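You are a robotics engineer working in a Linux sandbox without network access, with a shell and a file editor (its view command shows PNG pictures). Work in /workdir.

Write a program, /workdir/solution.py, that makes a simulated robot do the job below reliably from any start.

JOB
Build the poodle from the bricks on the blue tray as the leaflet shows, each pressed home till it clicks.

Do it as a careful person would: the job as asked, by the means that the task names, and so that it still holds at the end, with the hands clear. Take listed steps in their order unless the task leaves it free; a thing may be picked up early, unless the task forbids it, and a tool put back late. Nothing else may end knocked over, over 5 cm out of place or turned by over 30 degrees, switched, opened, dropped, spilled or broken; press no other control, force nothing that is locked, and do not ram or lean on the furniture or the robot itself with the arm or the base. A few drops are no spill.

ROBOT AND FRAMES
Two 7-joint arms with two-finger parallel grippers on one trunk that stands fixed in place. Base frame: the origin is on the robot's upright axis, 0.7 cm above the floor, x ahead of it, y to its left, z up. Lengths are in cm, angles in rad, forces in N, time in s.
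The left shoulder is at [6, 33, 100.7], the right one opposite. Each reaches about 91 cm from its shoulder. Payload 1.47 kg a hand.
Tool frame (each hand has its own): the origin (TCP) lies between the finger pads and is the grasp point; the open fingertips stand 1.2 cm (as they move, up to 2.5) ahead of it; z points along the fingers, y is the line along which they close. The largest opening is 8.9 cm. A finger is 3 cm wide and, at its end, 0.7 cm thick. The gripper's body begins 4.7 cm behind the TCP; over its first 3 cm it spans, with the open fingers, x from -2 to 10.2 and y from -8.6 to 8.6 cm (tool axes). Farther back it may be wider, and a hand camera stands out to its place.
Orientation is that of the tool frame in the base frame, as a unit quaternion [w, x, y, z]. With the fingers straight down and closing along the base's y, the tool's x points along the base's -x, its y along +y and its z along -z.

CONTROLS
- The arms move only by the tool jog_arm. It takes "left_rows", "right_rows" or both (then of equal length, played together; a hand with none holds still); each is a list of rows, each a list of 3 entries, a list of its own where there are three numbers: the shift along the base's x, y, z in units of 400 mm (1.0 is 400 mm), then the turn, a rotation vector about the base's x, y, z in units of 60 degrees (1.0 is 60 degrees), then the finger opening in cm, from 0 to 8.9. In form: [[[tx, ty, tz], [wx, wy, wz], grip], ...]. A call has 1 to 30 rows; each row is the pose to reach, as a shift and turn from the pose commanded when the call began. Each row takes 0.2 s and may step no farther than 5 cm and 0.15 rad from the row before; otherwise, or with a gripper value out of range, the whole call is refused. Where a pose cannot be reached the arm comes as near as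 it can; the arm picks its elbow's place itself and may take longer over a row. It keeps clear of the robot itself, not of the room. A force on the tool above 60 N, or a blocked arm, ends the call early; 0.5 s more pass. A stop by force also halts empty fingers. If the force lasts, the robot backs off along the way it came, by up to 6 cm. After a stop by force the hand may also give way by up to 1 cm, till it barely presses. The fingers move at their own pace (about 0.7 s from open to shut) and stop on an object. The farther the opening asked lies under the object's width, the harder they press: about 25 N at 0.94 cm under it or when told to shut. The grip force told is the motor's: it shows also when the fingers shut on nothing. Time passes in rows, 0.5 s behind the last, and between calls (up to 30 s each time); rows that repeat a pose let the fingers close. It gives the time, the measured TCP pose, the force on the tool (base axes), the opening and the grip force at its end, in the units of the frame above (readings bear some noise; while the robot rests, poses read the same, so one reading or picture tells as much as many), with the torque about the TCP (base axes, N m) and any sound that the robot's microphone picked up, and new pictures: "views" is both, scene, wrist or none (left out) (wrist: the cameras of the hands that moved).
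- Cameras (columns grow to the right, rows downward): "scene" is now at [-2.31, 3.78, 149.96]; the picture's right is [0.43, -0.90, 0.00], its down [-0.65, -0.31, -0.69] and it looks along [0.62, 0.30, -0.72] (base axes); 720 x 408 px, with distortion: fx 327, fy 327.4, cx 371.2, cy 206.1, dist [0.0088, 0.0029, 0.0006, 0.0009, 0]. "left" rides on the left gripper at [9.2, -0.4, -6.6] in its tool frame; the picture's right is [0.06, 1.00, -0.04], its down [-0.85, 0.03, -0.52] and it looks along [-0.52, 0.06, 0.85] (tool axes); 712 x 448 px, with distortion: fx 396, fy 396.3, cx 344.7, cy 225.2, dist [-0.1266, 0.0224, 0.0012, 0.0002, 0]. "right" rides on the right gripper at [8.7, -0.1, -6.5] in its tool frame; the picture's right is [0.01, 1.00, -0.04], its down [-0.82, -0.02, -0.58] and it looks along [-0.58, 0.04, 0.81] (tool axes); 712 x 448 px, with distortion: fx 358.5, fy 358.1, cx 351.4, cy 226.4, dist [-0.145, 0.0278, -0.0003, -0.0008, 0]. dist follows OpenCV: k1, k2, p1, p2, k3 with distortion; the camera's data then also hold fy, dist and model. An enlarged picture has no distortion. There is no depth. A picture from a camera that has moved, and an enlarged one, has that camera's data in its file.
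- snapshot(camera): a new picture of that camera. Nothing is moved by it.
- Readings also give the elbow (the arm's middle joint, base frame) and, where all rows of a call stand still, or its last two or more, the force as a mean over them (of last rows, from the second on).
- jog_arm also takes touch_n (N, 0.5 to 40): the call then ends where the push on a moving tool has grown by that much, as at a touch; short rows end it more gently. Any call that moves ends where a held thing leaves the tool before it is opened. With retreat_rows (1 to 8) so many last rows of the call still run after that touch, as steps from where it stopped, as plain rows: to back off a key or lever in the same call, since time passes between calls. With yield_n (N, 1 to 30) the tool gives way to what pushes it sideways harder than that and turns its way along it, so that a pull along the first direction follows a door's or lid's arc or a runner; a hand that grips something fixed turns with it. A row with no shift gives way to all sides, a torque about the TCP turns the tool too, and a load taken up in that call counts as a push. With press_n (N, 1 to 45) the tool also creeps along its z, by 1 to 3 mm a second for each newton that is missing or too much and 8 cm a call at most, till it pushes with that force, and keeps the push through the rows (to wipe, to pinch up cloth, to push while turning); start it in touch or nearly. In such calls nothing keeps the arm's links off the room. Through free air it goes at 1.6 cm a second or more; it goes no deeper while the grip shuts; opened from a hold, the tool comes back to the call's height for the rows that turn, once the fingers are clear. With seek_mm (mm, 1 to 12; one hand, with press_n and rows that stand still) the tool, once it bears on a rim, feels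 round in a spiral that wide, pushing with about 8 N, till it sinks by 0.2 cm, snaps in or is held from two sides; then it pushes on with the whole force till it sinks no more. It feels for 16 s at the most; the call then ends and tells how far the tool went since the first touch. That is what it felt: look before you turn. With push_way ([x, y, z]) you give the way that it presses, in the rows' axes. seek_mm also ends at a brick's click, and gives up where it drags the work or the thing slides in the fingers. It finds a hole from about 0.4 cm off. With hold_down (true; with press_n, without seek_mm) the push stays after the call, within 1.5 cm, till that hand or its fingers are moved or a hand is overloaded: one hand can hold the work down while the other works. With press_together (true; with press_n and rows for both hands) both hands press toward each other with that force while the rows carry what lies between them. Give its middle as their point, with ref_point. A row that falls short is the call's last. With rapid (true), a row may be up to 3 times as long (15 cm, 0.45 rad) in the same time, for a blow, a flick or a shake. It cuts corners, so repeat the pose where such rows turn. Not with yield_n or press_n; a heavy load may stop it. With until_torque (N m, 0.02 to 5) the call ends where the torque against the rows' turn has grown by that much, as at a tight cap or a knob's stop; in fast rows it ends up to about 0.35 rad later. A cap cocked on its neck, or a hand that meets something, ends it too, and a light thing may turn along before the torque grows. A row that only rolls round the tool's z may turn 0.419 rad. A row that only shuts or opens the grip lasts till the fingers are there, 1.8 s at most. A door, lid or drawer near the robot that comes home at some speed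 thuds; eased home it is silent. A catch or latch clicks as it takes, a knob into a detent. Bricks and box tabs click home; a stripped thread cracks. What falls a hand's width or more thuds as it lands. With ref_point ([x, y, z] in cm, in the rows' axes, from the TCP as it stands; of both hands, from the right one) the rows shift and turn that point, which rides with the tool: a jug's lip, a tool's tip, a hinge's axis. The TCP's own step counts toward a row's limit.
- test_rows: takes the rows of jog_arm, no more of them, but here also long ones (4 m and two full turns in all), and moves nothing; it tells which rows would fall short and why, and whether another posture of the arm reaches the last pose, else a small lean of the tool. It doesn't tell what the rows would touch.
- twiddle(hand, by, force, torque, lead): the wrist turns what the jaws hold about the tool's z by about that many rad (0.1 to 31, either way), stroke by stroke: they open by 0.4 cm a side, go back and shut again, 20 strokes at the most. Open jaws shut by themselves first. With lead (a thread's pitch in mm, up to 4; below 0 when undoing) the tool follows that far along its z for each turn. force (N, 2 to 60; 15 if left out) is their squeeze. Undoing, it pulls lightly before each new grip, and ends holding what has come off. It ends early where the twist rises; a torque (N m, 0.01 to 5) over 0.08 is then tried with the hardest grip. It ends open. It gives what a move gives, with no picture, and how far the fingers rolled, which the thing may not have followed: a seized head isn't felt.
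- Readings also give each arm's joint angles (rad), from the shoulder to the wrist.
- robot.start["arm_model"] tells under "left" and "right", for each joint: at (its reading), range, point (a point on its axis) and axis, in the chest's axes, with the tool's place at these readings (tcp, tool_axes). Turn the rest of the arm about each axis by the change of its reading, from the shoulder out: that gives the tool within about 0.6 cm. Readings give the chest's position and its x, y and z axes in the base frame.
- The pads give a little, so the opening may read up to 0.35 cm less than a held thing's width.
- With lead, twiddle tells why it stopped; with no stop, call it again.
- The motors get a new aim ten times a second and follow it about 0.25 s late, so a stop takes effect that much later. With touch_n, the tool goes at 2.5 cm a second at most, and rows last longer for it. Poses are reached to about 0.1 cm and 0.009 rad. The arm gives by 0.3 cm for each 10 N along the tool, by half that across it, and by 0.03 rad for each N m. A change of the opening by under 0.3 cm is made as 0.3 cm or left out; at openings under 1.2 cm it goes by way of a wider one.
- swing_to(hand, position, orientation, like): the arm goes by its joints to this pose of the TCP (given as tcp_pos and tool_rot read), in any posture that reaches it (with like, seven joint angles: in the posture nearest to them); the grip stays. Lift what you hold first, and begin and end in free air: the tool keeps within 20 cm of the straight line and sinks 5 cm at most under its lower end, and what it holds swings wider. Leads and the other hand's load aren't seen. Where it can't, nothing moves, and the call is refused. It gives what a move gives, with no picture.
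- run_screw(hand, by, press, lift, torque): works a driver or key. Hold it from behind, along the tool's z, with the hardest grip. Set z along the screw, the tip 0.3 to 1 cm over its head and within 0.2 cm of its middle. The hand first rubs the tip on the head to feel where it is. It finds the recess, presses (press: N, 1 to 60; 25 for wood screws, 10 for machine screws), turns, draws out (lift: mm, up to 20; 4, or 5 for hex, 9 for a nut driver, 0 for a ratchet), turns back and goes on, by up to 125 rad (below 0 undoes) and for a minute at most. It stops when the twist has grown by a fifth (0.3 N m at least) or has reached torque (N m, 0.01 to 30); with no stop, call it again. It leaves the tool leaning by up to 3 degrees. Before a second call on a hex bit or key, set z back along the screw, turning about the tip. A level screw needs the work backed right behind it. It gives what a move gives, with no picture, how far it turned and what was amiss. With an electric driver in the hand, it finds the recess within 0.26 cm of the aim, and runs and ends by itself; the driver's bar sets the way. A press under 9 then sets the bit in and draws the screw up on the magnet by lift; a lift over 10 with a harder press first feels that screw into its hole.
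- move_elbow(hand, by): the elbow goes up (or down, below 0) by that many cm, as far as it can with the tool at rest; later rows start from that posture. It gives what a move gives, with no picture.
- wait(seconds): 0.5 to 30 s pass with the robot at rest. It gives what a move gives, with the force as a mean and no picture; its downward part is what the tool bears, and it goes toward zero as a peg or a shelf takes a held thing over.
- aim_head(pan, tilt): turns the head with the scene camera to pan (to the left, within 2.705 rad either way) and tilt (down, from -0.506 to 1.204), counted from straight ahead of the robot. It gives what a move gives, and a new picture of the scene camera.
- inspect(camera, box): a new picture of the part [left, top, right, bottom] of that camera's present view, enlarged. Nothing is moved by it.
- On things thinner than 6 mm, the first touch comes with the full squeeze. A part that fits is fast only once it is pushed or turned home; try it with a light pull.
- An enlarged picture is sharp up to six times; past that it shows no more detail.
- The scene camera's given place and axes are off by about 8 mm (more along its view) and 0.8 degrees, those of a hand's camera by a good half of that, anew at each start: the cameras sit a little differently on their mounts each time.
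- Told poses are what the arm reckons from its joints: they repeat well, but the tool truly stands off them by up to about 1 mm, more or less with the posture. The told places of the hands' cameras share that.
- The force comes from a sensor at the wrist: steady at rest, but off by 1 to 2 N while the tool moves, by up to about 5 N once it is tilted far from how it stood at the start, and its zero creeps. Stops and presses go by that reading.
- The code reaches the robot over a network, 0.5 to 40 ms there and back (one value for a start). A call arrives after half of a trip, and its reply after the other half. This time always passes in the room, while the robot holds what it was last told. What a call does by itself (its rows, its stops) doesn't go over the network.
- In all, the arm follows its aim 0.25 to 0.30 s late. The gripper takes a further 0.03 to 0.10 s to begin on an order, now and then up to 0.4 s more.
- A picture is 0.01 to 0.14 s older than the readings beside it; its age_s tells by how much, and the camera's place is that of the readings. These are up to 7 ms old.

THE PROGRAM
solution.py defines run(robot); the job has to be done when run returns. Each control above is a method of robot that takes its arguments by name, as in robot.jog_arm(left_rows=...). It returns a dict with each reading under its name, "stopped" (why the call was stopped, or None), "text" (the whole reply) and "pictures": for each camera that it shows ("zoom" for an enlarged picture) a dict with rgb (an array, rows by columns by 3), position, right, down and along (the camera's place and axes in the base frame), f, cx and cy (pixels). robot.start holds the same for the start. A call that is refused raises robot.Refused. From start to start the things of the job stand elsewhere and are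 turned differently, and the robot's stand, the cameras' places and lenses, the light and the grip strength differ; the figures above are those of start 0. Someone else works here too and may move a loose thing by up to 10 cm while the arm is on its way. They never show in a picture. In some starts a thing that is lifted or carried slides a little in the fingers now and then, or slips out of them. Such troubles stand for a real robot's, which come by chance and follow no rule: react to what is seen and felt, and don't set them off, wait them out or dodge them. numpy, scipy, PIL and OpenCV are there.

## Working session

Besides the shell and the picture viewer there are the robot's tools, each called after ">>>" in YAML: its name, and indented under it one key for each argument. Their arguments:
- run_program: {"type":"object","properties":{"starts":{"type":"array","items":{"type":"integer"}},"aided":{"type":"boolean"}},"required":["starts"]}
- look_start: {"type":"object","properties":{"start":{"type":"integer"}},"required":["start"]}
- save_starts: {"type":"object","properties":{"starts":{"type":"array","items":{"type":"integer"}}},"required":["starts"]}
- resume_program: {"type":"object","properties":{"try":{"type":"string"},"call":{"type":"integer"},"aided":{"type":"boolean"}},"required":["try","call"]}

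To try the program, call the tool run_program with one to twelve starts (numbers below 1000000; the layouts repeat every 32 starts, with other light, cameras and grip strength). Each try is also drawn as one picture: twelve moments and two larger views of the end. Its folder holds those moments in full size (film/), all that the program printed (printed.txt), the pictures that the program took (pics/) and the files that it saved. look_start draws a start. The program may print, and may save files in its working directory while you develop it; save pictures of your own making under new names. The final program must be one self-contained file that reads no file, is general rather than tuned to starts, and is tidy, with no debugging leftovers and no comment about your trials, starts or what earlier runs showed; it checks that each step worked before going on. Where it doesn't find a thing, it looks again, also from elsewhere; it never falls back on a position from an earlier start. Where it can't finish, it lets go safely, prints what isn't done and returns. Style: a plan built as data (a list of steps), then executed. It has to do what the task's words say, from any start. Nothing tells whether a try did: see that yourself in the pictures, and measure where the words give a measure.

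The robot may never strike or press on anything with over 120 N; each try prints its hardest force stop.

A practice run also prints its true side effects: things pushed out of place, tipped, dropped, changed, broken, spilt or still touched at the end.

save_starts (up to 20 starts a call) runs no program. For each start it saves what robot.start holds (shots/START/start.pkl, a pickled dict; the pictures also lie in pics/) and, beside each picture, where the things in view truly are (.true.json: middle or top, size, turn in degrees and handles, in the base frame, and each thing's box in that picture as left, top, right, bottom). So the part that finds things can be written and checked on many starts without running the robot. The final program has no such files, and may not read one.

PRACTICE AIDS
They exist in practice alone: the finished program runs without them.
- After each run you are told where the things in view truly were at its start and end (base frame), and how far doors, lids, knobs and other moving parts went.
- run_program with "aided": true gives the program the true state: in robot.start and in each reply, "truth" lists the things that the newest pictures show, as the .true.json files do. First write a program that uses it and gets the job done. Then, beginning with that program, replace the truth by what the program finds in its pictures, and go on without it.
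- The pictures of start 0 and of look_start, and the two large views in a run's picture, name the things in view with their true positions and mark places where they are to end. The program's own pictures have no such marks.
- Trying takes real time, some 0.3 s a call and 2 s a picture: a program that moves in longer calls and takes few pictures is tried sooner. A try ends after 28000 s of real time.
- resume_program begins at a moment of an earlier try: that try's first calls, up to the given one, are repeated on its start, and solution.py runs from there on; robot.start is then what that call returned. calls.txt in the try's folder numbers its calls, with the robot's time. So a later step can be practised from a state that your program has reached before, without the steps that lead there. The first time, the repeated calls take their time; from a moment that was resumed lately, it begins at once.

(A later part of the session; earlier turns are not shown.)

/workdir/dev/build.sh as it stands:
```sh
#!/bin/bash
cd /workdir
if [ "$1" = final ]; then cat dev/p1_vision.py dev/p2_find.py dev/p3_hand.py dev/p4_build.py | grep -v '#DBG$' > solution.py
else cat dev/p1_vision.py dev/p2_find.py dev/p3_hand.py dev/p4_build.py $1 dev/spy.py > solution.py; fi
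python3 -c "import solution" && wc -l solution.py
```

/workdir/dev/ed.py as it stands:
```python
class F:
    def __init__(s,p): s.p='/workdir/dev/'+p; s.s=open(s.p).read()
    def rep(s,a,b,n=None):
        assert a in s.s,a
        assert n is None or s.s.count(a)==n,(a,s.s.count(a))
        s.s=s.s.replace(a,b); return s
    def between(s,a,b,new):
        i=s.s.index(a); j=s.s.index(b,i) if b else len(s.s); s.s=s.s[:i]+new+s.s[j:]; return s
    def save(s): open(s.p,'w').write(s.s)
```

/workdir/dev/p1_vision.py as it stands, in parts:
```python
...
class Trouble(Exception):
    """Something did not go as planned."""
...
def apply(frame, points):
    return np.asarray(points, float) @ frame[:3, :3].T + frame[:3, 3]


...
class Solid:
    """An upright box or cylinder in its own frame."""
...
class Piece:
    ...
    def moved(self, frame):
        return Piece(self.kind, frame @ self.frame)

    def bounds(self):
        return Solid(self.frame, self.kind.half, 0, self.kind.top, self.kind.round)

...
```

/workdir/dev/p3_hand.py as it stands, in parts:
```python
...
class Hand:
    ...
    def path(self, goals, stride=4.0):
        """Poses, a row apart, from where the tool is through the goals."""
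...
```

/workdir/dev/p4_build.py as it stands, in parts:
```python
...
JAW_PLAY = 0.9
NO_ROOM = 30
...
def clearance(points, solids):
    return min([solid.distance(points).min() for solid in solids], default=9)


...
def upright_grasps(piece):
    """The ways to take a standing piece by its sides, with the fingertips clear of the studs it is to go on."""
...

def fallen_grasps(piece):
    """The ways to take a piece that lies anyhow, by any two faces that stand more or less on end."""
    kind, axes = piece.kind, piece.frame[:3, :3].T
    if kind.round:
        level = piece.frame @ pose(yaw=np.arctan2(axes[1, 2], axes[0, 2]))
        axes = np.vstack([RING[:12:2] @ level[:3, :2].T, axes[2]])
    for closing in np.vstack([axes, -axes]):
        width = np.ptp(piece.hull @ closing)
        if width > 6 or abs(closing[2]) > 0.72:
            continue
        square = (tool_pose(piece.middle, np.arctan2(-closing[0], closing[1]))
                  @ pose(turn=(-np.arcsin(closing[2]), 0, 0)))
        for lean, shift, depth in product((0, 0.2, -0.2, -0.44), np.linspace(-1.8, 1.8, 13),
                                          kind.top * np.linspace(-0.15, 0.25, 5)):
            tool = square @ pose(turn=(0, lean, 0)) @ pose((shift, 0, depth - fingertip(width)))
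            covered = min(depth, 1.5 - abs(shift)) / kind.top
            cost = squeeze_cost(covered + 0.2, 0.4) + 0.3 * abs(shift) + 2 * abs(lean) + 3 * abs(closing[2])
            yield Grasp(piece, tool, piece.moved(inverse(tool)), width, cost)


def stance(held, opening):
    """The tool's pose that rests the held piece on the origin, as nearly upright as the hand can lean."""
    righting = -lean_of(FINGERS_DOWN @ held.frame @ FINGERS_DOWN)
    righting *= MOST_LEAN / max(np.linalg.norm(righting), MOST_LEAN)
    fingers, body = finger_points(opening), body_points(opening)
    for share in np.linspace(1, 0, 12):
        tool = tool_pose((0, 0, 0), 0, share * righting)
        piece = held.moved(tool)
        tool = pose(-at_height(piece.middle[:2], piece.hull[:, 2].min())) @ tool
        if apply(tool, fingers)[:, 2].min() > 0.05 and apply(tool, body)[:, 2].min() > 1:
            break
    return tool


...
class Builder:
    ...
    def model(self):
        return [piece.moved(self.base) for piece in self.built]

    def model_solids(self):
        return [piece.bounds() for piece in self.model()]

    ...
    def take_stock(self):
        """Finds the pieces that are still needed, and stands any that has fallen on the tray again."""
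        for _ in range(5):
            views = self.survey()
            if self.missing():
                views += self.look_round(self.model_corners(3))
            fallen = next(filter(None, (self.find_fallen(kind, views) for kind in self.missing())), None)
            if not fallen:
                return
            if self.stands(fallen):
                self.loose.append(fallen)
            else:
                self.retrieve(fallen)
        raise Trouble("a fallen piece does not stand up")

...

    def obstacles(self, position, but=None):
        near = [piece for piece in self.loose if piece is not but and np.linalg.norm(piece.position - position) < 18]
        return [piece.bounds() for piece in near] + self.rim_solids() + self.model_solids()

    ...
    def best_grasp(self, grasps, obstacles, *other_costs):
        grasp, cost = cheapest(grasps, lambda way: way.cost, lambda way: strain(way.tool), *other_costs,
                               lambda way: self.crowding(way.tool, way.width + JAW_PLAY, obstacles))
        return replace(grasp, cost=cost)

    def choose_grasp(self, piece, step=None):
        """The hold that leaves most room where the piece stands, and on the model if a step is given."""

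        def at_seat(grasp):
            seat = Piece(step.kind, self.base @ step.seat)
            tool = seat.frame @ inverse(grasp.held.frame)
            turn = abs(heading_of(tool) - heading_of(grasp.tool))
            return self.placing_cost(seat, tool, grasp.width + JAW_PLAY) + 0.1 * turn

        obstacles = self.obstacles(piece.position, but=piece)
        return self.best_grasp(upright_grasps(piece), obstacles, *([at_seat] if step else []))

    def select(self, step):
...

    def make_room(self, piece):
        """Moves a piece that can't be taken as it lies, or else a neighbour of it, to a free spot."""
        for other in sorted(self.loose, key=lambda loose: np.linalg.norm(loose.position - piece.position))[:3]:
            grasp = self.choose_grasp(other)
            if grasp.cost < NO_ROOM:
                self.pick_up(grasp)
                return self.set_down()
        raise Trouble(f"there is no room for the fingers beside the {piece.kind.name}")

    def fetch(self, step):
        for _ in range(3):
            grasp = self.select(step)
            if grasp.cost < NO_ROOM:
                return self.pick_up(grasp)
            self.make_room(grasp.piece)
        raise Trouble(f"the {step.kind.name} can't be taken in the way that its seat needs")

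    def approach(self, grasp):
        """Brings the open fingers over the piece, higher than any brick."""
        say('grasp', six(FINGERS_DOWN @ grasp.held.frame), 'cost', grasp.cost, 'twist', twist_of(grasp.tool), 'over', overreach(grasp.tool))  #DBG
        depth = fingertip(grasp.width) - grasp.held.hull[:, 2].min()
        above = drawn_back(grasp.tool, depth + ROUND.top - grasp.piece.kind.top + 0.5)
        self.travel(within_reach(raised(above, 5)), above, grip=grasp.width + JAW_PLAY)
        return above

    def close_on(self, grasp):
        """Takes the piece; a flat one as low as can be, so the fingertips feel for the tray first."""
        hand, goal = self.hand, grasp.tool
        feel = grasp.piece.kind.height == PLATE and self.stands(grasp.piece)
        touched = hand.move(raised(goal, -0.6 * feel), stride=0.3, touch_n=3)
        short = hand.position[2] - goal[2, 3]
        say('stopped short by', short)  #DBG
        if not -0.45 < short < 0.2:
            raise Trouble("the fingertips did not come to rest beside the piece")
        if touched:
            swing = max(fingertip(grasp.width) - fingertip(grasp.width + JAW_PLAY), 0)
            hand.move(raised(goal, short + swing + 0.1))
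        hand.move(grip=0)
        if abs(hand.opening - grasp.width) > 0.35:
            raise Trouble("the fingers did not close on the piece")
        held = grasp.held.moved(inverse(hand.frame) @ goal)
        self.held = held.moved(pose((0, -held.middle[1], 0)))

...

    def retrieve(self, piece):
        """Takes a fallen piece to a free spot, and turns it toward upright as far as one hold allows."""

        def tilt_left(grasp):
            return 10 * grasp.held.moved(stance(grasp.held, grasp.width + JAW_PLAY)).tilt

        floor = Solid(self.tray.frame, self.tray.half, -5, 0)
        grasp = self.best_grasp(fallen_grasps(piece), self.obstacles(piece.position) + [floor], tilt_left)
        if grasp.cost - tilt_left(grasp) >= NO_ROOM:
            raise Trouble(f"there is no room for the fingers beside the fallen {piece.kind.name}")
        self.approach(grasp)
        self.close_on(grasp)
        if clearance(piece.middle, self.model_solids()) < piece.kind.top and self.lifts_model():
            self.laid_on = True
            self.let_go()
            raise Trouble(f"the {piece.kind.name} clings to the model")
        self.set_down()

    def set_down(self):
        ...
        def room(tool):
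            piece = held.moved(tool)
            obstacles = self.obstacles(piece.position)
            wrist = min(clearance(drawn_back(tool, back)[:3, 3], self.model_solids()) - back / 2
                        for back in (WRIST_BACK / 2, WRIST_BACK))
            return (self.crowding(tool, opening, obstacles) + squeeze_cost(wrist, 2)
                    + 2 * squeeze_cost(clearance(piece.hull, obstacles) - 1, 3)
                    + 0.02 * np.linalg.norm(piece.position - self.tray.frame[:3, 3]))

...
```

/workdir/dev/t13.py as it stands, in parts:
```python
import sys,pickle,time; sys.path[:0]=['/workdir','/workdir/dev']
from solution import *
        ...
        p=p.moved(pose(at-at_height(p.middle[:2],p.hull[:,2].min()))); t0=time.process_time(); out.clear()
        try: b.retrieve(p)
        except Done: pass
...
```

```bash
cd /workdir/dev && cat > /tmp/e5.py <<'EOF'
import sys; sys.path.insert(0,'/workdir/dev')
from ed import F
f=F('p4_build.py')
f.rep("np.linspace(-1.8, 1.8, 13)","np.linspace(-1.65, 1.65, 23)")
f.rep("if apply(tool, fingers)[:, 2].min() > 0.05 and","if apply(tool, fingers)[:, 2].min() > -0.15 and")
f.rep("if not -0.45 < short < 0.2:\n            raise Trouble(\"the fingertips did not come to rest beside the piece\")","if short > 0.2:\n            raise Trouble(\"the fingertips met something beside the piece\")")
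f.rep("                self.retrieve(fallen)\n","                self.make_room(fallen)\n")
f.rep('''    def choose_grasp(self, piece, step=None):
        """The hold that leaves most room where the piece stands, and on the model if a step is given."""
''','''    def choose_grasp(self, piece, step):
        """The hold that leaves most room, both where the piece stands and on the model."""
        seat = Piece(step.kind, self.base @ step.seat)
''')
f.rep("""            seat = Piece(step.kind, self.base @ step.seat)
            tool = seat""","""            tool = seat""")
f.rep("""        obstacles = self.obstacles(piece.position, but=piece)
        return self.best_grasp(upright_grasps(piece), obstacles, *([at_seat] if step else []))
""",'''        return self.best_grasp(upright_grasps(piece), self.obstacles(piece), at_seat)

    def choose_rescue(self, piece):
        """The hold by which a piece is best moved and turned toward upright, if there is room for any."""

        def tilt_left(grasp):
            return 15 * max(grasp.held.moved(stance(grasp.held, grasp.width + JAW_PLAY)).tilt - least_tilt, 0)

        least_tilt = max(piece.tilt - np.pi / 2, 0)
        floor = Solid(self.tray.frame, self.tray.half, -5, 0)
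        return self.best_grasp(rescue_grasps(piece), self.obstacles(piece) + [floor], tilt_left)
''')
f.rep("def fallen_grasps","def rescue_grasps")
f.between("    def obstacles(","        return [piece.bounds() for piece in near]","""    def obstacles(self, around):
        near = [piece for piece in self.loose if 0 < np.linalg.norm(piece.position - around.position) < 18]
""")
f.rep("obstacles = self.obstacles(piece.position)\n","obstacles = self.obstacles(piece)\n")
f.between("    def make_room(","    def fetch(",'''    def make_room(self, piece):
        """Moves a piece that can't be used as it lies, or else a neighbour that hems it in, to a free spot."""
        for other in sorted({piece, *self.loose}, key=lambda loose: np.linalg.norm(loose.middle - piece.middle))[:3]:
            grasp = self.choose_rescue(other)
            if grasp.cost < NO_ROOM:
                return self.relocate(grasp)
        raise Trouble(f"there is no room for the fingers beside the {piece.kind.name}")

''')
f.between("    def retrieve(","        if clearance(piece.middle, self.model_solids())",'''    def relocate(self, grasp):
        piece = grasp.piece
        self.loose = [other for other in self.loose if other is not piece]
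        self.approach(grasp)
        self.close_on(grasp)
''')
f.save()
F('t13.py').rep("b.retrieve(p)","b.make_room(p)").save()
EOF
python3 /tmp/e5.py && ./build.sh && python3 t13.py | sed 's/ set down.*twist//' | cut -c1-150
```

```text
1649 solution.py
5 [[19.0, 9.0], [-19.0, 12.0], [-11.0, 8.0], [-20.0, 4.0], [-20.0, -12.0]]Traceback (most recent call last):
  File "/workdir/dev/t13.py", line 28, in <module>
    free=max((apply(b.tray.frame,(x,y,0)) for x in range(-14,15,2) for y in range(-6,7,2)),key=lambda p:clearance(p,b.obstacles(p))); print(free)
  File "/workdir/dev/t13.py", line 28, in <lambda>
    free=max((apply(b.tray.frame,(x,y,0)) for x in range(-14,15,2) for y in range(-6,7,2)),key=lambda p:clearance(p,b.obstacles(p))); print(free)
                                                                                                                    ~~~~~~~~~~~^^^
  File "/workdir/solution.py", line 1272, in obstacles
    near = [piece for piece in self.loose if 0 < np.linalg.norm(piece.position - around.position) < 18]
                                                                                 ^^^^^^^^^^^^^^^
AttributeError: 'numpy.ndarray' object has no attribute 'position'. Did you mean: 'partition'?
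```

```bash
cd /workdir/dev && sed -i 's/b.obstacles(p))); print/b.obstacles(Piece(TILE,pose(p))))); print/' t13.py && python3 t13.py | sed 's/ set down.*twist//' | cut -c1-150
```

```text
5 [[19.0, 9.0], [-19.0, 12.0], [-11.0, 8.0], [-20.0, 4.0], [-20.0, -12.0]]
[59.63 21.21 89.73]
white rou base w 3.17 lean 0.0 shift 0.6 depth 0.59 cost 0.22 | 1.24 tilt 0.0 0.69 0.48 8s
white rou top w 3.17 lean 0.44 shift -0.3 depth 0.35 cost 1.9 | 1.22 tilt 1.6 3.25 3.16 7s
white rou side w 3.17 lean 0.44 shift 0.15 depth 0.35 cost 1.78 | 1.21 tilt 0.03 2.26 2.16 4s
pink 2x3  base w 4.77 lean 0.0 shift 0.0 depth 0.59 cost 0.0 | 1.96 tilt 0.0 0.58 0.34 6s
pink 2x3  top w 4.77 lean 0.44 shift -0.3 depth 0.35 cost 2.27 | 0.52 tilt 1.6 4.75 4.6 6s
pink 2x3  side w 4.77 lean 0.44 shift 0.15 depth 0.35 cost 1.95 | 1.21 tilt 0.03 2.22 2.12 4s
pink 2x3  end w 3.17 lean 0.44 shift 0.15 depth 0.35 cost 2.96 | 1.21 tilt 0.03 5.6 5.46 5s
pink 2x6  base w 3.17 lean 0.0 shift 0.0 depth 0.16 cost 0.25 | -0.32 tilt 0.0 0.02 0.0 2s
pink 2x6  top w 3.17 lean 0.44 shift -1.2 depth 0.35 cost 2.38 | 1.23 tilt 1.6 5.7 5.57 6s
pink 2x6  side w 2.35 lean 0.2 shift -0.0 depth 0.12 cost 9.38 | -0.26 tilt 0.57 6.57 6.23 4s
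pink 2x6  end w 3.17 lean 0.44 shift -0.0 depth 0.35 cost 2.78 | 0.52 tilt 0.03 5.58 5.43 4s
teal 2x2  base w 3.17 lean 0.0 shift 0.45 depth 0.16 cost 0.63 | 1.24 tilt 0.0 0.74 0.47 7s
teal 2x2  top w 3.17 lean 0.44 shift -0.45 depth 0.05 cost 4.65 | 1.22 tilt 1.6 4.71 4.61 6s
teal 2x2  side w 3.17 lean 0.44 shift 0.75 depth 0.16 cost 2.07 | 1.21 tilt 0.03 2.28 2.18 4s
black 1x2 base w 3.17 lean 0.0 shift 0.0 depth 0.1 cost 1.28 | 1.96 tilt 0.0 0.64 0.39 8s
black 1x2 top w 1.57 lean 0.2 shift -0.45 depth 0.03 cost 7.21 | 1.23 tilt 1.84 4.87 4.77 6s
black 1x2 side w 3.17 lean 0.2 shift 0.75 depth 0.03 cost 5.52 | 1.21 tilt 0.27 3.61 3.51 5s
black 1x2 end w 1.57 lean 0.44 shift 1.05 depth 0.1 cost 4.62 | 1.21 tilt 0.03 5.46 5.36 6s
```

```bash
cd /workdir && dev/build.sh && mkdir -p dev/bak018 && cp dev/p[1-4]_*.py dev/bak018/
```

```text
1649 solution.py
```

>>> run_program:
  starts: [50,64,65,66,67,68,69,70,71,72,73,74]

```text
start 50: the program ran to its end; ended at 336 s after 254 calls; force stops 0; side effects: none; picture: runs/018_start50/film.png
truly, at the start (base frame, cm): white round brick middle [57.1, 35.7, 92.5], turned 70.0 degrees; white round brick middle [45.9, -2.3, 92.5], turned 71.0 degrees; pink two-by-two brick middle [61.4, 6.4, 92.5], turned 173.0 degrees; pink two-by-two brick middle [53.9, 1.8, 92.5], turned 39.0 degrees; pink two-by-six brick middle [59.5, 14.7, 92.5], turned -1.0 degrees; white two-by-three brick middle [62.7, 32.2, 92.5], turned -153.0 degrees; white round brick middle [48.5, 38.3, 92.5], turned 80.0 degrees; teal two-by-two building plate middle [61.9, -0.9, 91.9], turned 67.0 degrees; pink two-by-three brick middle [60.9, 25.1, 92.5], turned 1.0 degrees; black one-by-two building tile middle [40.6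, 36.0, 91.7], turned -65.0 degrees; white round brick middle [37.2, -1.6, 92.5], turned -168.0 degrees; red ring middle [47.7, -25.8, 101.6], turned -116.0 degrees; orange ring middle [47.7, -25.8, 99.5], turned -116.0 degrees; yellow ring middle [47.7, -25.8, 97.4], turned -116.0 degrees; green ring middle [47.5, -25.7, 95.3], turned -117.0 degrees; blue ring middle [47.5, -25.7, 93.3], turned -117.0 degrees
truly, at the end (base frame, cm): white round brick middle [43.7, 14.4, 93.2], turned -4.0 degrees; white round brick middle [44.1, 20.8, 93.2], turned 86.0 degrees; pink two-by-two brick middle [44.1, 20.8, 95.1], turned 176.0 degrees; pink two-by-two brick middle [43.7, 14.4, 95.1], turned -4.0 degrees; pink two-by-six brick middle [43.9, 17.6, 97.0], turned 86.0 degrees; white two-by-three brick middle [43.7, 15.2, 98.9], turned -94.0 degrees; white round brick middle [44.1, 20.8, 98.9], turned -94.0 degrees; teal two-by-two building plate middle [43.6, 14.4, 100.2], turned 86.0 degrees; pink two-by-three brick middle [43.6, 13.6, 101.5], turned 86.0 degrees; black one-by-two building tile middle [43.5, 12.0, 102.5], turned -4.0 degrees; white round brick middle [43.6, 14.4, 103.4], turned -94.0 degrees; red ring middle [47.7, -25.8, 101.6], turned -116.0 degrees; orange ring middle [47.7, -25.8, 99.5], turned -116.0 degrees; yellow ring middle [47.7, -25.8, 97.4], turned -116.0 degrees; green ring middle [47.5, -25.7, 95.3], turned -117.0 degrees; blue ring middle [47.5, -25.7, 93.3], turned -117.0 degrees
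truly, parts that move: top drawer slides from 0 (shut) to 400 (open) mm: 0 at the start, 0 to 0 on the way, 0 at the end
All pieces are pressed home.

start 64: the program ran to its end; ended at 389 s after 295 calls; force stops 0; side effects: none; picture: runs/018_start64/film.png
truly, at the start (base frame, cm): white round brick middle [55.6, 46.9, 90.9], turned -125.0 degrees; white round brick middle [48.9, 8.8, 90.9], turned -25.0 degrees; pink two-by-two brick middle [64.2, 14.4, 90.9], turned 15.0 degrees; pink two-by-two brick middle [55.4, 12.4, 90.9], turned -133.0 degrees; pink two-by-six brick middle [61.5, 25.1, 90.9], turned 175.0 degrees; white two-by-three brick middle [59.7, 38.6, 90.9], turned -109.0 degrees; white round brick middle [46.3, 45.5, 90.9], turned -29.0 degrees; teal two-by-two building plate middle [64.1, 8.8, 90.2], turned 148.0 degrees; pink two-by-three brick middle [62.8, 46.3, 90.9], turned -149.0 degrees; black one-by-two building tile middle [39.0, 45.8, 90.0], turned -59.0 degrees; white round brick middle [41.8, 8.0, 90.9], turned -72.0 degrees; red ring middle [61.6, -10.2, 100.2], turned -43.0 degrees; orange ring middle [61.6, -10.2, 98.1], turned -43.0 degrees; green base plate middle [45.0, 25.8, 90.2], turned -85.0 degrees; yellow ring middle [61.6, -10.2, 95.9], turned -43.0 degrees; green ring middle [61.6, -10.2, 93.8], turned -43.0 degrees
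truly, at the end (base frame, cm): white round brick middle [44.0, 24.3, 101.8], turned 5.0 degrees; white round brick middle [43.5, 30.7, 91.5], turned 5.0 degrees; pink two-by-two brick middle [43.5, 30.7, 93.5], turned 5.0 degrees; pink two-by-two brick middle [44.0, 24.4, 93.4], turned -175.0 degrees; pink two-by-six brick middle [43.7, 27.5, 95.4], turned -85.0 degrees; white two-by-three brick middle [43.9, 25.2, 97.3], turned -85.0 degrees; white round brick middle [43.5, 30.7, 97.3], turned 95.0 degrees; teal two-by-two building plate middle [44.0, 24.4, 98.6], turned -175.0 degrees; pink two-by-three brick middle [44.1, 23.6, 99.9], turned -85.0 degrees; black one-by-two building tile middle [44.2, 22.0, 100.9], turned 5.0 degrees; white round brick middle [44.0, 24.4, 91.5], turned 5.0 degrees; green base plate middle [43.9, 25.9, 90.2], turned -85.0 degrees; blue play tray middle [53.0, 26.7, 89.9], turned -85.0 degrees
truly, parts that move: top drawer slides from 0 (shut) to 400 (open) mm: 40.5 at the start, 40.5 to 40.5 on the way, 40.5 at the end
All pieces are pressed home.

start 65: the program ran to its end; ended at 400 s after 298 calls; force stops 0; side effects: none; picture: runs/018_start65/film.png
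truly, at the start (base frame, cm): white round brick middle [50.1, 55.9, 91.6], turned 138.0 degrees; white round brick middle [52.2, 14.2, 91.6], turned -10.0 degrees; pink two-by-two brick middle [62.3, 24.9, 91.6], turned -132.0 degrees; pink two-by-two brick middle [55.6, 19.4, 91.6], turned -28.0 degrees; pink two-by-six brick middle [63.4, 33.4, 91.6], turned -65.0 degrees; white two-by-three brick middle [59.0, 47.0, 91.6], turned 158.0 degrees; white round brick middle [41.4, 53.7, 91.6], turned 132.0 degrees; teal two-by-two building plate middle [64.2, 17.9, 91.0], turned 111.0 degrees; pink two-by-three brick middle [57.9, 52.8, 91.6], turned 153.0 degrees; black one-by-two building tile middle [35.5, 51.0, 90.8], turned -69.0 degrees; white round brick middle [45.1, 13.2, 91.6], turned 11.0 degrees; red ring middle [56.9, -2.9, 100.2], turned -100.0 degrees; green base plate middle [44.6, 31.3, 91.0], turned -78.0 degrees; orange ring middle [56.9, -2.9, 98.2], turned -100.0 degrees; yellow ring middle [56.9, -2.9, 96.2], turned -100.0 degrees; green ring middle [56.9, -2.9, 94.2], turned -100.0 degrees
truly, at the end (base frame, cm): white round brick middle [43.7, 29.9, 102.5], turned -78.0 degrees; white round brick middle [43.7, 29.9, 92.3], turned 12.0 degrees; pink two-by-two brick middle [43.7, 29.9, 94.2], turned -78.0 degrees; pink two-by-two brick middle [42.4, 36.2, 94.2], turned 12.0 degrees; pink two-by-six brick middle [43.1, 33.1, 96.1], turned -78.0 degrees; white two-by-three brick middle [43.6, 30.7, 98.0], turned 102.0 degrees; white round brick middle [42.4, 36.2, 98.0], turned -78.0 degrees; teal two-by-two building plate middle [43.7, 29.9, 99.3], turned 102.0 degrees; pink two-by-three brick middle [43.9, 29.1, 100.6], turned 102.0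 degrees; black one-by-two building tile middle [44.2, 27.6, 101.7], turned 12.0 degrees; white round brick middle [42.4, 36.2, 92.3], turned 12.0 degrees; green base plate middle [43.4, 31.5, 91.0], turned -78.0 degrees; blue play tray middle [52.4, 33.1, 90.7], turned -78.0 degrees; red ring middle [56.9, -2.9, 100.2], turned -100.0 degrees
truly, parts that move: top drawer slides from 0 (shut) to 400 (open) mm: 0 at the start, 0 to 0 on the way, 0 at the end
All pieces are pressed home.

start 66: the program ran to its end; ended at 358 s after 274 calls; force stops 0; side effects: none; picture: runs/018_start66/film.png
truly, at the start (base frame, cm): white round brick middle [51.1, 42.1, 91.6], turned -107.0 degrees; white round brick middle [44.1, 5.7, 91.6], turned 147.0 degrees; pink two-by-two brick middle [60.4, 12.3, 91.6], turned -36.0 degrees; pink two-by-two brick middle [50.2, 6.2, 91.6], turned 101.0 degrees; pink two-by-six brick middle [60.9, 21.7, 91.6], turned 53.0 degrees; white two-by-three brick middle [55.9, 35.2, 91.6], turned -148.0 degrees; white round brick middle [43.1, 42.9, 91.6], turned 55.0 degrees; teal two-by-two building plate middle [58.3, 4.6, 90.9], turned -13.0 degrees; pink two-by-three brick middle [59.2, 43.6, 91.6], turned 177.0 degrees; black one-by-two building tile middle [35.2, 42.9, 90.7], turned 90.0 degrees; white round brick middle [36.6, 4.9, 91.6], turned -70.0 degrees; red ring middle [49.7, -14.3, 100.7], turned -114.0 degrees; orange ring middle [49.7, -14.3, 98.6], turned -114.0 degrees; yellow ring middle [49.7, -14.3, 96.5], turned -114.0 degrees; green ring middle [49.7, -14.3, 94.4], turned -114.0 degrees; green base plate middle [40.8, 22.6, 90.9], turned -88.0 degrees
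truly, at the end (base frame, cm): white round brick middle [40.1, 21.6, 92.2], turned -177.0 degrees; white round brick middle [39.8, 28.0, 92.2], turned -177.0 degrees; pink two-by-two brick middle [40.1, 21.6, 94.1], turned -87.0 degrees; pink two-by-two brick middle [39.8, 28.0, 94.1], turned 93.0 degrees; pink two-by-six brick middle [39.9, 24.8, 96.0], turned -87.0 degrees; white two-by-three brick middle [40.1, 22.4, 98.0], turned -87.0 degrees; white round brick middle [40.1, 21.6, 102.5], turned -177.0 degrees; teal two-by-two building plate middle [40.1, 21.6, 99.2], turned 3.0 degrees; pink two-by-three brick middle [40.1, 20.8, 100.5], turned 93.0 degrees; black one-by-two building tile middle [40.2, 19.2, 101.6], turned 3.0 degrees; white round brick middle [39.8, 28.0, 98.0], turned 3.0 degrees; green base plate middle [40.0, 23.2, 90.9], turned -87.0 degrees; red ring middle [49.7, -14.3, 100.7], turned -114.0 degrees; orange ring middle [49.7, -14.3, 98.6], turned -114.0 degrees; blue play tray middle [48.9, 23.2, 90.6], turned -87.0 degrees; yellow ring middle [49.7, -14.3, 96.5], turned -114.0 degrees
truly, parts that move: top drawer slides from 0 (shut) to 400 (open) mm: 26.5 at the start, 26.5 to 26.5 on the way, 26.5 at the end
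All pieces are pressed home.

start 67: the program ran to its end; ended at 402 s after 302 calls; force stops 0; side effects: none; picture: runs/018_start67/film.png
truly, at the start (base frame, cm): white round brick middle [61.7, 34.6, 91.9], turned 13.0 degrees; white round brick middle [47.0, 1.2, 91.9], turned 65.0 degrees; pink two-by-two brick middle [61.1, 4.1, 91.9], turned -20.0 degrees; pink two-by-two brick middle [54.6, -1.7, 91.9], turned -61.0 degrees; pink two-by-six brick middle [64.4, 14.6, 91.9], turned 146.0 degrees; white two-by-three brick middle [67.6, 26.4, 91.9], turned 42.0 degrees; white round brick middle [56.2, 35.9, 91.9], turned 9.0 degrees; teal two-by-two building plate middle [63.5, -4.3, 91.3], turned 134.0 degrees; pink two-by-three brick middle [71.3, 33.3, 91.9], turned 122.0 degrees; black one-by-two building tile middle [47.8, 38.1, 91.1], turned -96.0 degrees; white round brick middle [40.8, 1.1, 91.9], turned 114.0 degrees; red ring middle [44.2, -18.5, 101.3], turned -159.0 degrees; orange ring middle [44.2, -18.5, 99.1], turned -159.0 degrees; yellow ring middle [44.2, -18.5, 97.0], turned -159.0 degrees; green ring middle [44.2, -18.5, 94.9], turned -159.0 degrees; blue ring middle [44.2, -18.5, 92.7], turned -159.0 degrees
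truly, at the end (base frame, cm): white round brick middle [48.1, 22.1, 98.3], turned -11.0 degrees; white round brick middle [48.1, 22.1, 92.5], turned 79.0 degrees; pink two-by-two brick middle [48.1, 22.1, 94.5], turned -11.0 degrees; pink two-by-two brick middle [46.9, 15.8, 94.5], turned -101.0 degrees; pink two-by-six brick middle [47.5, 19.0, 96.4], turned 79.0 degrees; white two-by-three brick middle [47.0, 16.6, 98.3], turned 79.0 degrees; white round brick middle [46.9, 15.8, 102.8], turned 79.0 degrees; teal two-by-two building plate middle [46.9, 15.8, 99.6], turned 79.0 degrees; pink two-by-three brick middle [46.7, 15.0, 100.9], turned -101.0 degrees; black one-by-two building tile middle [46.4, 13.5, 102.0], turned -11.0 degrees; white round brick middle [46.9, 15.8, 92.5], turned 79.0 degrees; red ring middle [44.2, -18.5, 101.3], turned -159.0 degrees; orange ring middle [44.2, -18.5, 99.1], turned -159.0 degrees; yellow ring middle [44.2, -18.5, 97.0], turned -159.0 degrees; green ring middle [44.2, -18.5, 94.9], turned -159.0 degrees; green base plate middle [47.2, 17.4, 91.3], turned -101.0 degrees
truly, parts that move: top drawer slides from 0 (shut) to 400 (open) mm: 69.8 at the start, 69.8 to 69.8 on the way, 69.8 at the end
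tail: the white round brick is no longer where it was
All pieces are pressed home.

start 68: the program ran to its end; ended at 427 s after 314 calls; force stops 0; side effects: none; picture: runs/018_start68/film.png
truly, at the start (base frame, cm): white round brick middle [61.7, 48.0, 91.8], turned -156.0 degrees; white round brick middle [57.7, 9.6, 91.8], turned 7.0 degrees; pink two-by-two brick middle [71.8, 17.3, 91.8], turned -93.0 degrees; pink two-by-two brick middle [64.6, 13.0, 91.8], turned 81.0 degrees; pink two-by-six brick middle [71.8, 26.0, 91.8], turned -33.0 degrees; white two-by-three brick middle [71.8, 48.5, 91.8], turned 99.0 degrees; white round brick middle [55.4, 49.8, 91.8], turned 49.0 degrees; teal two-by-two building plate middle [69.9, 10.7, 91.2], turned -137.0 degrees; pink two-by-three brick middle [69.5, 39.9, 91.8], turned -55.0 degrees; black one-by-two building tile middle [49.7, 48.2, 90.9], turned 96.0 degrees; white round brick middle [47.9, 11.7, 91.8], turned -94.0 degrees; green base plate middle [53.4, 27.3, 91.2], turned -91.0 degrees; blue play tray middle [61.4, 27.3, 90.8], turned -91.0 degrees
truly, at the end (base frame, cm): white round brick middle [53.6, 32.0, 98.2], turned -3.0 degrees; white round brick middle [53.6, 32.0, 92.4], turned -3.0 degrees; pink two-by-two brick middle [53.6, 32.0, 94.4], turned -93.0 degrees; pink two-by-two brick middle [53.3, 25.6, 94.4], turned 87.0 degrees; pink two-by-six brick middle [53.4, 28.8, 96.3], turned -93.0 degrees; white two-by-three brick middle [53.3, 26.4, 98.2], turned -92.0 degrees; white round brick middle [53.3, 25.6, 102.7], turned 177.0 degrees; teal two-by-two building plate middle [53.3, 25.6, 99.5], turned 177.0 degrees; pink two-by-three brick middle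 [53.2, 24.8, 100.8], turned -93.0 degrees; black one-by-two building tile middle [53.2, 23.2, 101.8], turned 178.0 degrees; white round brick middle [53.3, 25.6, 92.4], turned -3.0 degrees; green base plate middle [53.4, 27.2, 91.2], turned -93.0 degrees; blue play tray middle [61.4, 27.3, 90.8], turned -91.0 degrees
truly, parts that move: top drawer slides from 0 (shut) to 400 (open) mm: 0 at the start, 0 to 0 on the way, 0 at the end
body: the piece does not sit in the fingers as it should
body: stopped in row 8 (left hand): the held thing left the tool; the commanded pose is now the measured one
All pieces are pressed home.

start 69: the program ran to its end; ended at 373 s after 288 calls; force stops 0; side effects: none; picture: runs/018_start69/film.png
truly, at the start (base frame, cm): white round brick middle [61.2, 33.1, 91.0], turned 177.0 degrees; white round brick middle [48.3, -2.2, 91.0], turned 88.0 degrees; pink two-by-two brick middle [61.6, 2.1, 91.0], turned 45.0 degrees; pink two-by-two brick middle [54.9, -3.1, 91.0], turned -48.0 degrees; pink two-by-six brick middle [67.0, 12.5, 91.0], turned -174.0 degrees; white two-by-three brick middle [66.1, 23.7, 91.0], turned -148.0 degrees; white round brick middle [56.8, 35.3, 91.0], turned 136.0 degrees; teal two-by-two building plate middle [60.8, -3.8, 90.4], turned -141.0 degrees; pink two-by-three brick middle [66.8, 31.0, 91.0], turned 141.0 degrees; black one-by-two building tile middle [46.5, 36.7, 90.1], turned 102.0 degrees; white round brick middle [42.4, -2.0, 91.0], turned -45.0 degrees; green base plate middle [48.2, 15.1, 90.4], turned -99.0 degrees; blue play tray middle [56.2, 14.1, 90.0], turned -98.0 degrees; red ring middle [57.1, -21.9, 100.1], turned -140.0 degrees; orange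 ring middle [57.1, -21.9, 98.0], turned -140.0 degrees; yellow ring middle [57.1, -21.9, 95.9], turned -140.0 degrees
truly, at the end (base frame, cm): white round brick middle [48.0, 13.8, 91.6], turned -98.0 degrees; white round brick middle [48.8, 20.1, 97.4], turned 172.0 degrees; pink two-by-two brick middle [48.8, 20.1, 93.6], turned 82.0 degrees; pink two-by-two brick middle [48.0, 13.8, 93.6], turned -98.0 degrees; pink two-by-six brick middle [48.4, 16.9, 95.5], turned -98.0 degrees; white two-by-three brick middle [48.0, 14.6, 97.4], turned -98.0 degrees; white round brick middle [47.9, 13.8, 101.9], turned -98.0 degrees; teal two-by-two building plate middle [47.9, 13.8, 98.7], turned -98.0 degrees; pink two-by-three brick middle [47.8, 13.0, 100.0], turned 82.0 degrees; black one-by-two building tile middle [47.6, 11.4, 101.0], turned 172.0 degrees; white round brick middle [48.8, 20.1, 91.6], turned -8.0 degrees; green base plate middle [48.2, 15.3, 90.4], turned -98.0 degrees; blue play tray middle [56.2, 14.1, 90.0], turned -99.0 degrees; red ring middle [57.1, -21.9, 100.1], turned -140.0 degrees; orange ring middle [57.1, -21.9, 98.0], turned -140.0 degrees; yellow ring middle [57.1, -21.9, 95.9], turned -140.0 degrees
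truly, parts that move: top drawer slides from 0 (shut) to 400 (open) mm: 0 at the start, 0 to 0 on the way, 0 at the end
hind paw: the white round brick is no longer where it was
All pieces are pressed home.

start 70: the program ran to its end; ended at 316 s after 247 calls; force stops 0; side effects: none; picture: runs/018_start70/film.png
truly, at the start (base frame, cm): white round brick middle [51.0, 38.8, 91.3], turned 16.0 degrees; white round brick middle [45.9, 2.6, 91.3], turned 172.0 degrees; pink two-by-two brick middle [56.9, 7.1, 91.3], turned -87.0 degrees; pink two-by-two brick middle [51.7, 5.3, 91.3], turned -147.0 degrees; pink two-by-six brick middle [57.8, 20.0, 91.3], turned -75.0 degrees; white two-by-three brick middle [62.0, 27.1, 91.3], turned -60.0 degrees; white round brick middle [46.3, 37.4, 91.3], turned 63.0 degrees; teal two-by-two building plate middle [58.0, -1.6, 90.6], turned 13.0 degrees; pink two-by-three brick middle [60.9, 35.8, 91.3], turned -8.0 degrees; black one-by-two building tile middle [37.8, 40.1, 90.4], turned -91.0 degrees; white round brick middle [37.3, 3.1, 91.3], turned -167.0 degrees; red ring middle [50.8, -24.0, 100.5], turned -88.0 degrees; orange ring middle [50.8, -24.0, 98.4], turned -88.0 degrees; green base plate middle [41.8, 18.7, 90.6], turned -92.0 degrees; yellow ring middle [50.8, -24.0, 96.3], turned -88.0 degrees; green ring middle [50.8, -24.0, 94.2], turned -88.0 degrees
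truly, at the end (base frame, cm): white round brick middle [41.9, 23.9, 97.7], turned 88.0 degrees; white round brick middle [41.9, 23.9, 91.9], turned 178.0 degrees; pink two-by-two brick middle [41.7, 17.5, 93.8], turned -92.0 degrees; pink two-by-two brick middle [41.9, 23.9, 93.9], turned -92.0 degrees; pink two-by-six brick middle [41.8, 20.7, 95.8], turned -92.0 degrees; white two-by-three brick middle [41.7, 18.3, 97.7], turned -92.0 degrees; white round brick middle [41.6, 17.5, 102.2], turned -2.0 degrees; teal two-by-two building plate middle [41.7, 17.5, 99.0], turned -2.0 degrees; pink two-by-three brick middle [41.6, 16.7, 100.2], turned -92.0 degrees; black one-by-two building tile middle [41.5, 15.1, 101.3], turned -2.0 degrees; white round brick middle [41.7, 17.5, 91.9], turned 178.0 degrees; red ring middle [50.8, -24.0, 100.5], turned -88.0 degrees; orange ring middle [50.8, -24.0, 98.4], turned -88.0 degrees; yellow ring middle [50.8, -24.0, 96.3], turned -88.0 degrees; green ring middle [50.8, -24.0, 94.2], turned -88.0 degrees; green base plate middle [41.7, 19.1, 90.6], turned -92.0 degrees
truly, parts that move: top drawer slides from 0 (shut) to 400 (open) mm: 42.8 at the start, 42.8 to 42.8 on the way, 42.8 at the end
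All pieces are pressed home.

start 71: the program ran to its end; ended at 381 s after 283 calls; force stops 0; side effects: none; picture: runs/018_start71/film.png
truly, at the start (base frame, cm): white round brick middle [59.0, 51.5, 91.0], turned 144.0 degrees; white round brick middle [55.5, 11.0, 91.0], turned 46.0 degrees; pink two-by-two brick middle [70.0, 19.5, 91.0], turned -72.0 degrees; pink two-by-two brick middle [60.5, 15.1, 91.0], turned -176.0 degrees; pink two-by-six brick middle [68.5, 27.3, 91.0], turned -69.0 degrees; white two-by-three brick middle [68.4, 43.4, 91.0], turned -33.0 degrees; white round brick middle [53.1, 48.0, 91.0], turned -105.0 degrees; teal two-by-two building plate middle [68.2, 11.7, 90.4], turned 149.0 degrees; pink two-by-three brick middle [66.4, 52.2, 91.0], turned 5.0 degrees; black one-by-two building tile middle [45.7, 49.5, 90.2], turned -75.0 degrees; white round brick middle [48.3, 13.1, 91.0], turned 91.0 degrees; green base plate middle [50.8, 28.8, 90.4], turned -88.0 degrees; blue play tray middle [58.8, 29.3, 90.0], turned -88.0 degrees; red ring middle [64.6, -13.2, 100.3], turned -136.0 degrees; orange ring middle [64.6, -13.2, 98.2], turned -136.0 degrees
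truly, at the end (base frame, cm): white round brick middle [50.7, 27.5, 101.9], turned -88.0 degrees; white round brick middle [50.8, 27.5, 91.7], turned 2.0 degrees; pink two-by-two brick middle [50.8, 27.5, 93.6], turned -88.0 degrees; pink two-by-two brick middle [50.6, 33.8, 93.6], turned -178.0 degrees; pink two-by-six brick middle [50.6, 30.6, 95.5], turned -88.0 degrees; white two-by-three brick middle [50.7, 28.3, 97.4], turned -88.0 degrees; white round brick middle [50.5, 33.8, 97.4], turned -178.0 degrees; teal two-by-two building plate middle [50.7, 27.5, 98.7], turned -178.0 degrees; pink two-by-three brick middle [50.8, 26.7, 100.0], turned 92.0 degrees; black one-by-two building tile middle [50.8, 25.1, 101.1], turned 1.0 degrees; white round brick middle [50.6, 33.8, 91.7], turned 92.0 degrees; green base plate middle [50.7, 29.0, 90.4], turned -88.0 degrees; blue play tray middle [58.8, 29.4, 90.0], turned -88.0 degrees
truly, parts that move: top drawer slides from 0 (shut) to 400 (open) mm: 0 at the start, 0 to 0 on the way, 0 at the end
All pieces are pressed home.

start 72: the program ran to its end; ended at 344 s after 253 calls; force stops 0; side effects: none; picture: runs/018_start72/film.png
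truly, at the start (base frame, cm): white round brick middle [65.0, 32.0, 91.6], turned -9.0 degrees; white round brick middle [50.6, -6.5, 91.6], turned -74.0 degrees; pink two-by-two brick middle [64.1, -4.4, 91.6], turned 137.0 degrees; pink two-by-two brick middle [58.1, -4.5, 91.6], turned 52.0 degrees; pink two-by-six brick middle [65.1, 8.3, 91.6], turned -112.0 degrees; white two-by-three brick middle [71.6, 28.5, 91.6], turned 128.0 degrees; white round brick middle [56.0, 31.5, 91.6], turned -150.0 degrees; teal two-by-two building plate middle [63.2, -11.4, 90.9], turned 105.0 degrees; pink two-by-three brick middle [68.8, 19.5, 91.6], turned -168.0 degrees; black one-by-two building tile middle [49.5, 32.6, 90.7], turned 94.0 degrees; white round brick middle [43.0, -4.0, 91.6], turned 57.0 degrees; red ring middle [51.7, -29.2, 100.8], turned -56.0 degrees; orange ring middle [51.7, -29.2, 98.7], turned -56.0 degrees; green base plate middle [49.6, 11.2, 90.9], turned -103.0 degrees; yellow ring middle [51.7, -29.2, 96.6], turned -56.0 degrees; green ring middle [51.7, -29.2, 94.5], turned -56.0 degrees
truly, at the end (base frame, cm): white round brick middle [49.0, 9.8, 102.4], turned 168.0 degrees; white round brick middle [49.0, 9.8, 92.2], turned -102.0 degrees; pink two-by-two brick middle [49.0, 9.8, 94.1], turned 78.0 degrees; pink two-by-two brick middle [50.3, 16.1, 94.1], turned 78.0 degrees; pink two-by-six brick middle [49.7, 13.0, 96.0], turned -102.0 degrees; white two-by-three brick middle [49.2, 10.6, 98.0], turned -102.0 degrees; white round brick middle [50.3, 16.1, 98.0], turned -12.0 degrees; teal two-by-two building plate middle [49.0, 9.8, 99.2], turned 78.0 degrees; pink two-by-three brick middle [48.8, 9.1, 100.5], turned -102.0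 degrees; black one-by-two building tile middle [48.5, 7.5, 101.6], turned 168.0 degrees; white round brick middle [50.4, 16.1, 92.2], turned 78.0 degrees; red ring middle [51.7, -29.2, 100.8], turned -56.0 degrees; orange ring middle [51.7, -29.2, 98.7], turned -56.0 degrees; yellow ring middle [51.7, -29.2, 96.6], turned -56.0 degrees; green ring middle [51.7, -29.2, 94.5], turned -56.0 degrees; blue ring middle [51.7, -29.2, 92.3], turned -56.0 degrees
truly, parts that move: top drawer slides from 0 (shut) to 400 (open) mm: 0 at the start, 0 to 0 on the way, 0 at the end
All pieces are pressed home.

start 73: the program ran to its end; ended at 409 s after 301 calls; force stops 0; side effects: none; picture: runs/018_start73/film.png
truly, at the start (base frame, cm): white round brick middle [51.5, 57.8, 91.6], turned -149.0 degrees; white round brick middle [51.9, 19.5, 91.6], turned -110.0 degrees; pink two-by-two brick middle [64.7, 30.9, 91.6], turned 68.0 degrees; pink two-by-two brick middle [59.5, 20.9, 91.6], turned -81.0 degrees; pink two-by-six brick middle [61.2, 38.3, 91.6], turned 83.0 degrees; white two-by-three brick middle [58.4, 57.8, 91.6], turned 51.0 degrees; white round brick middle [46.2, 58.1, 91.6], turned 34.0 degrees; teal two-by-two building plate middle [64.4, 23.6, 90.9], turned 25.0 degrees; pink two-by-three brick middle [62.2, 51.4, 91.6], turned 108.0 degrees; black one-by-two building tile middle [37.0, 55.6, 90.7], turned 108.0 degrees; white round brick middle [44.8, 18.0, 91.6], turned -130.0 degrees; red ring middle [55.7, -1.2, 100.2], turned -69.0 degrees; orange ring middle [55.7, -1.2, 98.2], turned -69.0 degrees; yellow ring middle [55.7, -1.2, 96.2], turned -69.0 degrees; green ring middle [55.7, -1.2, 94.2], turned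 -69.0 degrees; green base plate middle [45.5, 35.5, 90.9], turned -80.0 degrees
truly, at the end (base frame, cm): white round brick middle [44.6, 40.6, 98.0], turned -81.0 degrees; white round brick middle [44.6, 40.6, 92.2], turned -81.0 degrees; pink two-by-two brick middle [45.6, 34.3, 94.1], turned 9.0 degrees; pink two-by-two brick middle [44.6, 40.6, 94.1], turned -81.0 degrees; pink two-by-six brick middle [45.1, 37.5, 96.0], turned 99.0 degrees; white two-by-three brick middle [45.5, 35.1, 98.0], turned 99.0 degrees; white round brick middle [45.6, 34.3, 102.4], turned -171.0 degrees; teal two-by-two building plate middle [45.6, 34.3, 99.2], turned 9.0 degrees; pink two-by-three brick middle [45.7, 33.5, 100.5], turned 99.0 degrees; black one-by-two building tile middle [46.0, 32.0, 101.6], turned -171.0 degrees; white round brick middle [45.6, 34.3, 92.2], turned -171.0 degrees; green base plate middle [45.4, 35.9, 90.9], turned -81.0 degrees; blue play tray middle [53.4, 37.1, 90.6], turned -80.0 degrees; red ring middle [55.7, -1.2, 100.2], turned -69.0 degrees; orange ring middle [55.7, -1.2, 98.2], turned -69.0 degrees
truly, parts that move: top drawer slides from 0 (shut) to 400 (open) mm: 0 at the start, 0 to 0 on the way, 0 at the end
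tail: the white round brick is no longer where it was
All pieces are pressed home.

start 74: the program ran to its end; ended at 371 s after 286 calls; force stops 0; side effects: none; picture: runs/018_start74/film.png
truly, at the start (base frame, cm): white round brick middle [48.3, 42.1, 91.1], turned -121.0 degrees; white round brick middle [44.4, 3.6, 91.1], turned -60.0 degrees; pink two-by-two brick middle [56.7, 11.4, 91.1], turned 65.0 degrees; pink two-by-two brick middle [50.0, 6.1, 91.1], turned -79.0 degrees; pink two-by-six brick middle [57.5, 23.8, 91.1], turned -33.0 degrees; white two-by-three brick middle [55.4, 31.4, 91.1], turned -88.0 degrees; white round brick middle [42.3, 43.1, 91.1], turned -133.0 degrees; teal two-by-two building plate middle [58.4, 0.6, 90.5], turned 17.0 degrees; pink two-by-three brick middle [54.9, 39.9, 91.1], turned 35.0 degrees; black one-by-two building tile middle [33.7, 40.2, 90.3], turned -68.0 degrees; white round brick middle [34.8, 2.5, 91.1], turned -37.0 degrees; green base plate middle [39.3, 19.9, 90.5], turned -88.0 degrees; red ring middle [53.0, -14.5, 100.5], turned -126.0 degrees; blue play tray middle [47.3, 20.4, 90.2], turned -88.0 degrees; orange ring middle [53.0, -14.5, 98.4], turned -126.0 degrees; yellow ring middle [53.0, -14.5, 96.2], turned -126.0 degrees
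truly, at the end (base frame, cm): white round brick middle [39.4, 18.7, 91.8], turned 2.0 degrees; white round brick middle [39.1, 25.1, 91.8], turned 2.0 degrees; pink two-by-two brick middle [39.4, 18.7, 93.7], turned 92.0 degrees; pink two-by-two brick middle [39.1, 25.1, 93.7], turned -88.0 degrees; pink two-by-six brick middle [39.2, 21.9, 95.6], turned -88.0 degrees; white two-by-three brick middle [39.3, 19.5, 97.5], turned -88.0 degrees; white round brick middle [39.3, 18.7, 102.0], turned 2.0 degrees; teal two-by-two building plate middle [39.3, 18.7, 98.8], turned 2.0 degrees; pink two-by-three brick middle [39.4, 17.9, 100.1], turned 92.0 degrees; black one-by-two building tile middle [39.4, 16.3, 101.2], turned 2.0 degrees; white round brick middle [39.1, 25.1, 97.6], turned 2.0 degrees; green base plate middle [39.3, 20.3, 90.5], turned -88.0 degrees; blue play tray middle [47.2, 20.4, 90.2], turned -88.0 degrees; red ring middle [53.0, -14.5, 100.5], turned -126.0 degrees; orange ring middle [53.0, -14.5, 98.4], turned -126.0 degrees; yellow ring middle [53.0, -14.5, 96.2], turned -126.0 degrees
truly, parts that move: top drawer slides from 0 (shut) to 400 (open) mm: 63.7 at the start, 63.7 to 63.7 on the way, 63.7 at the end
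hind paw: the white round brick is no longer where it was
All pieces are pressed home.
```

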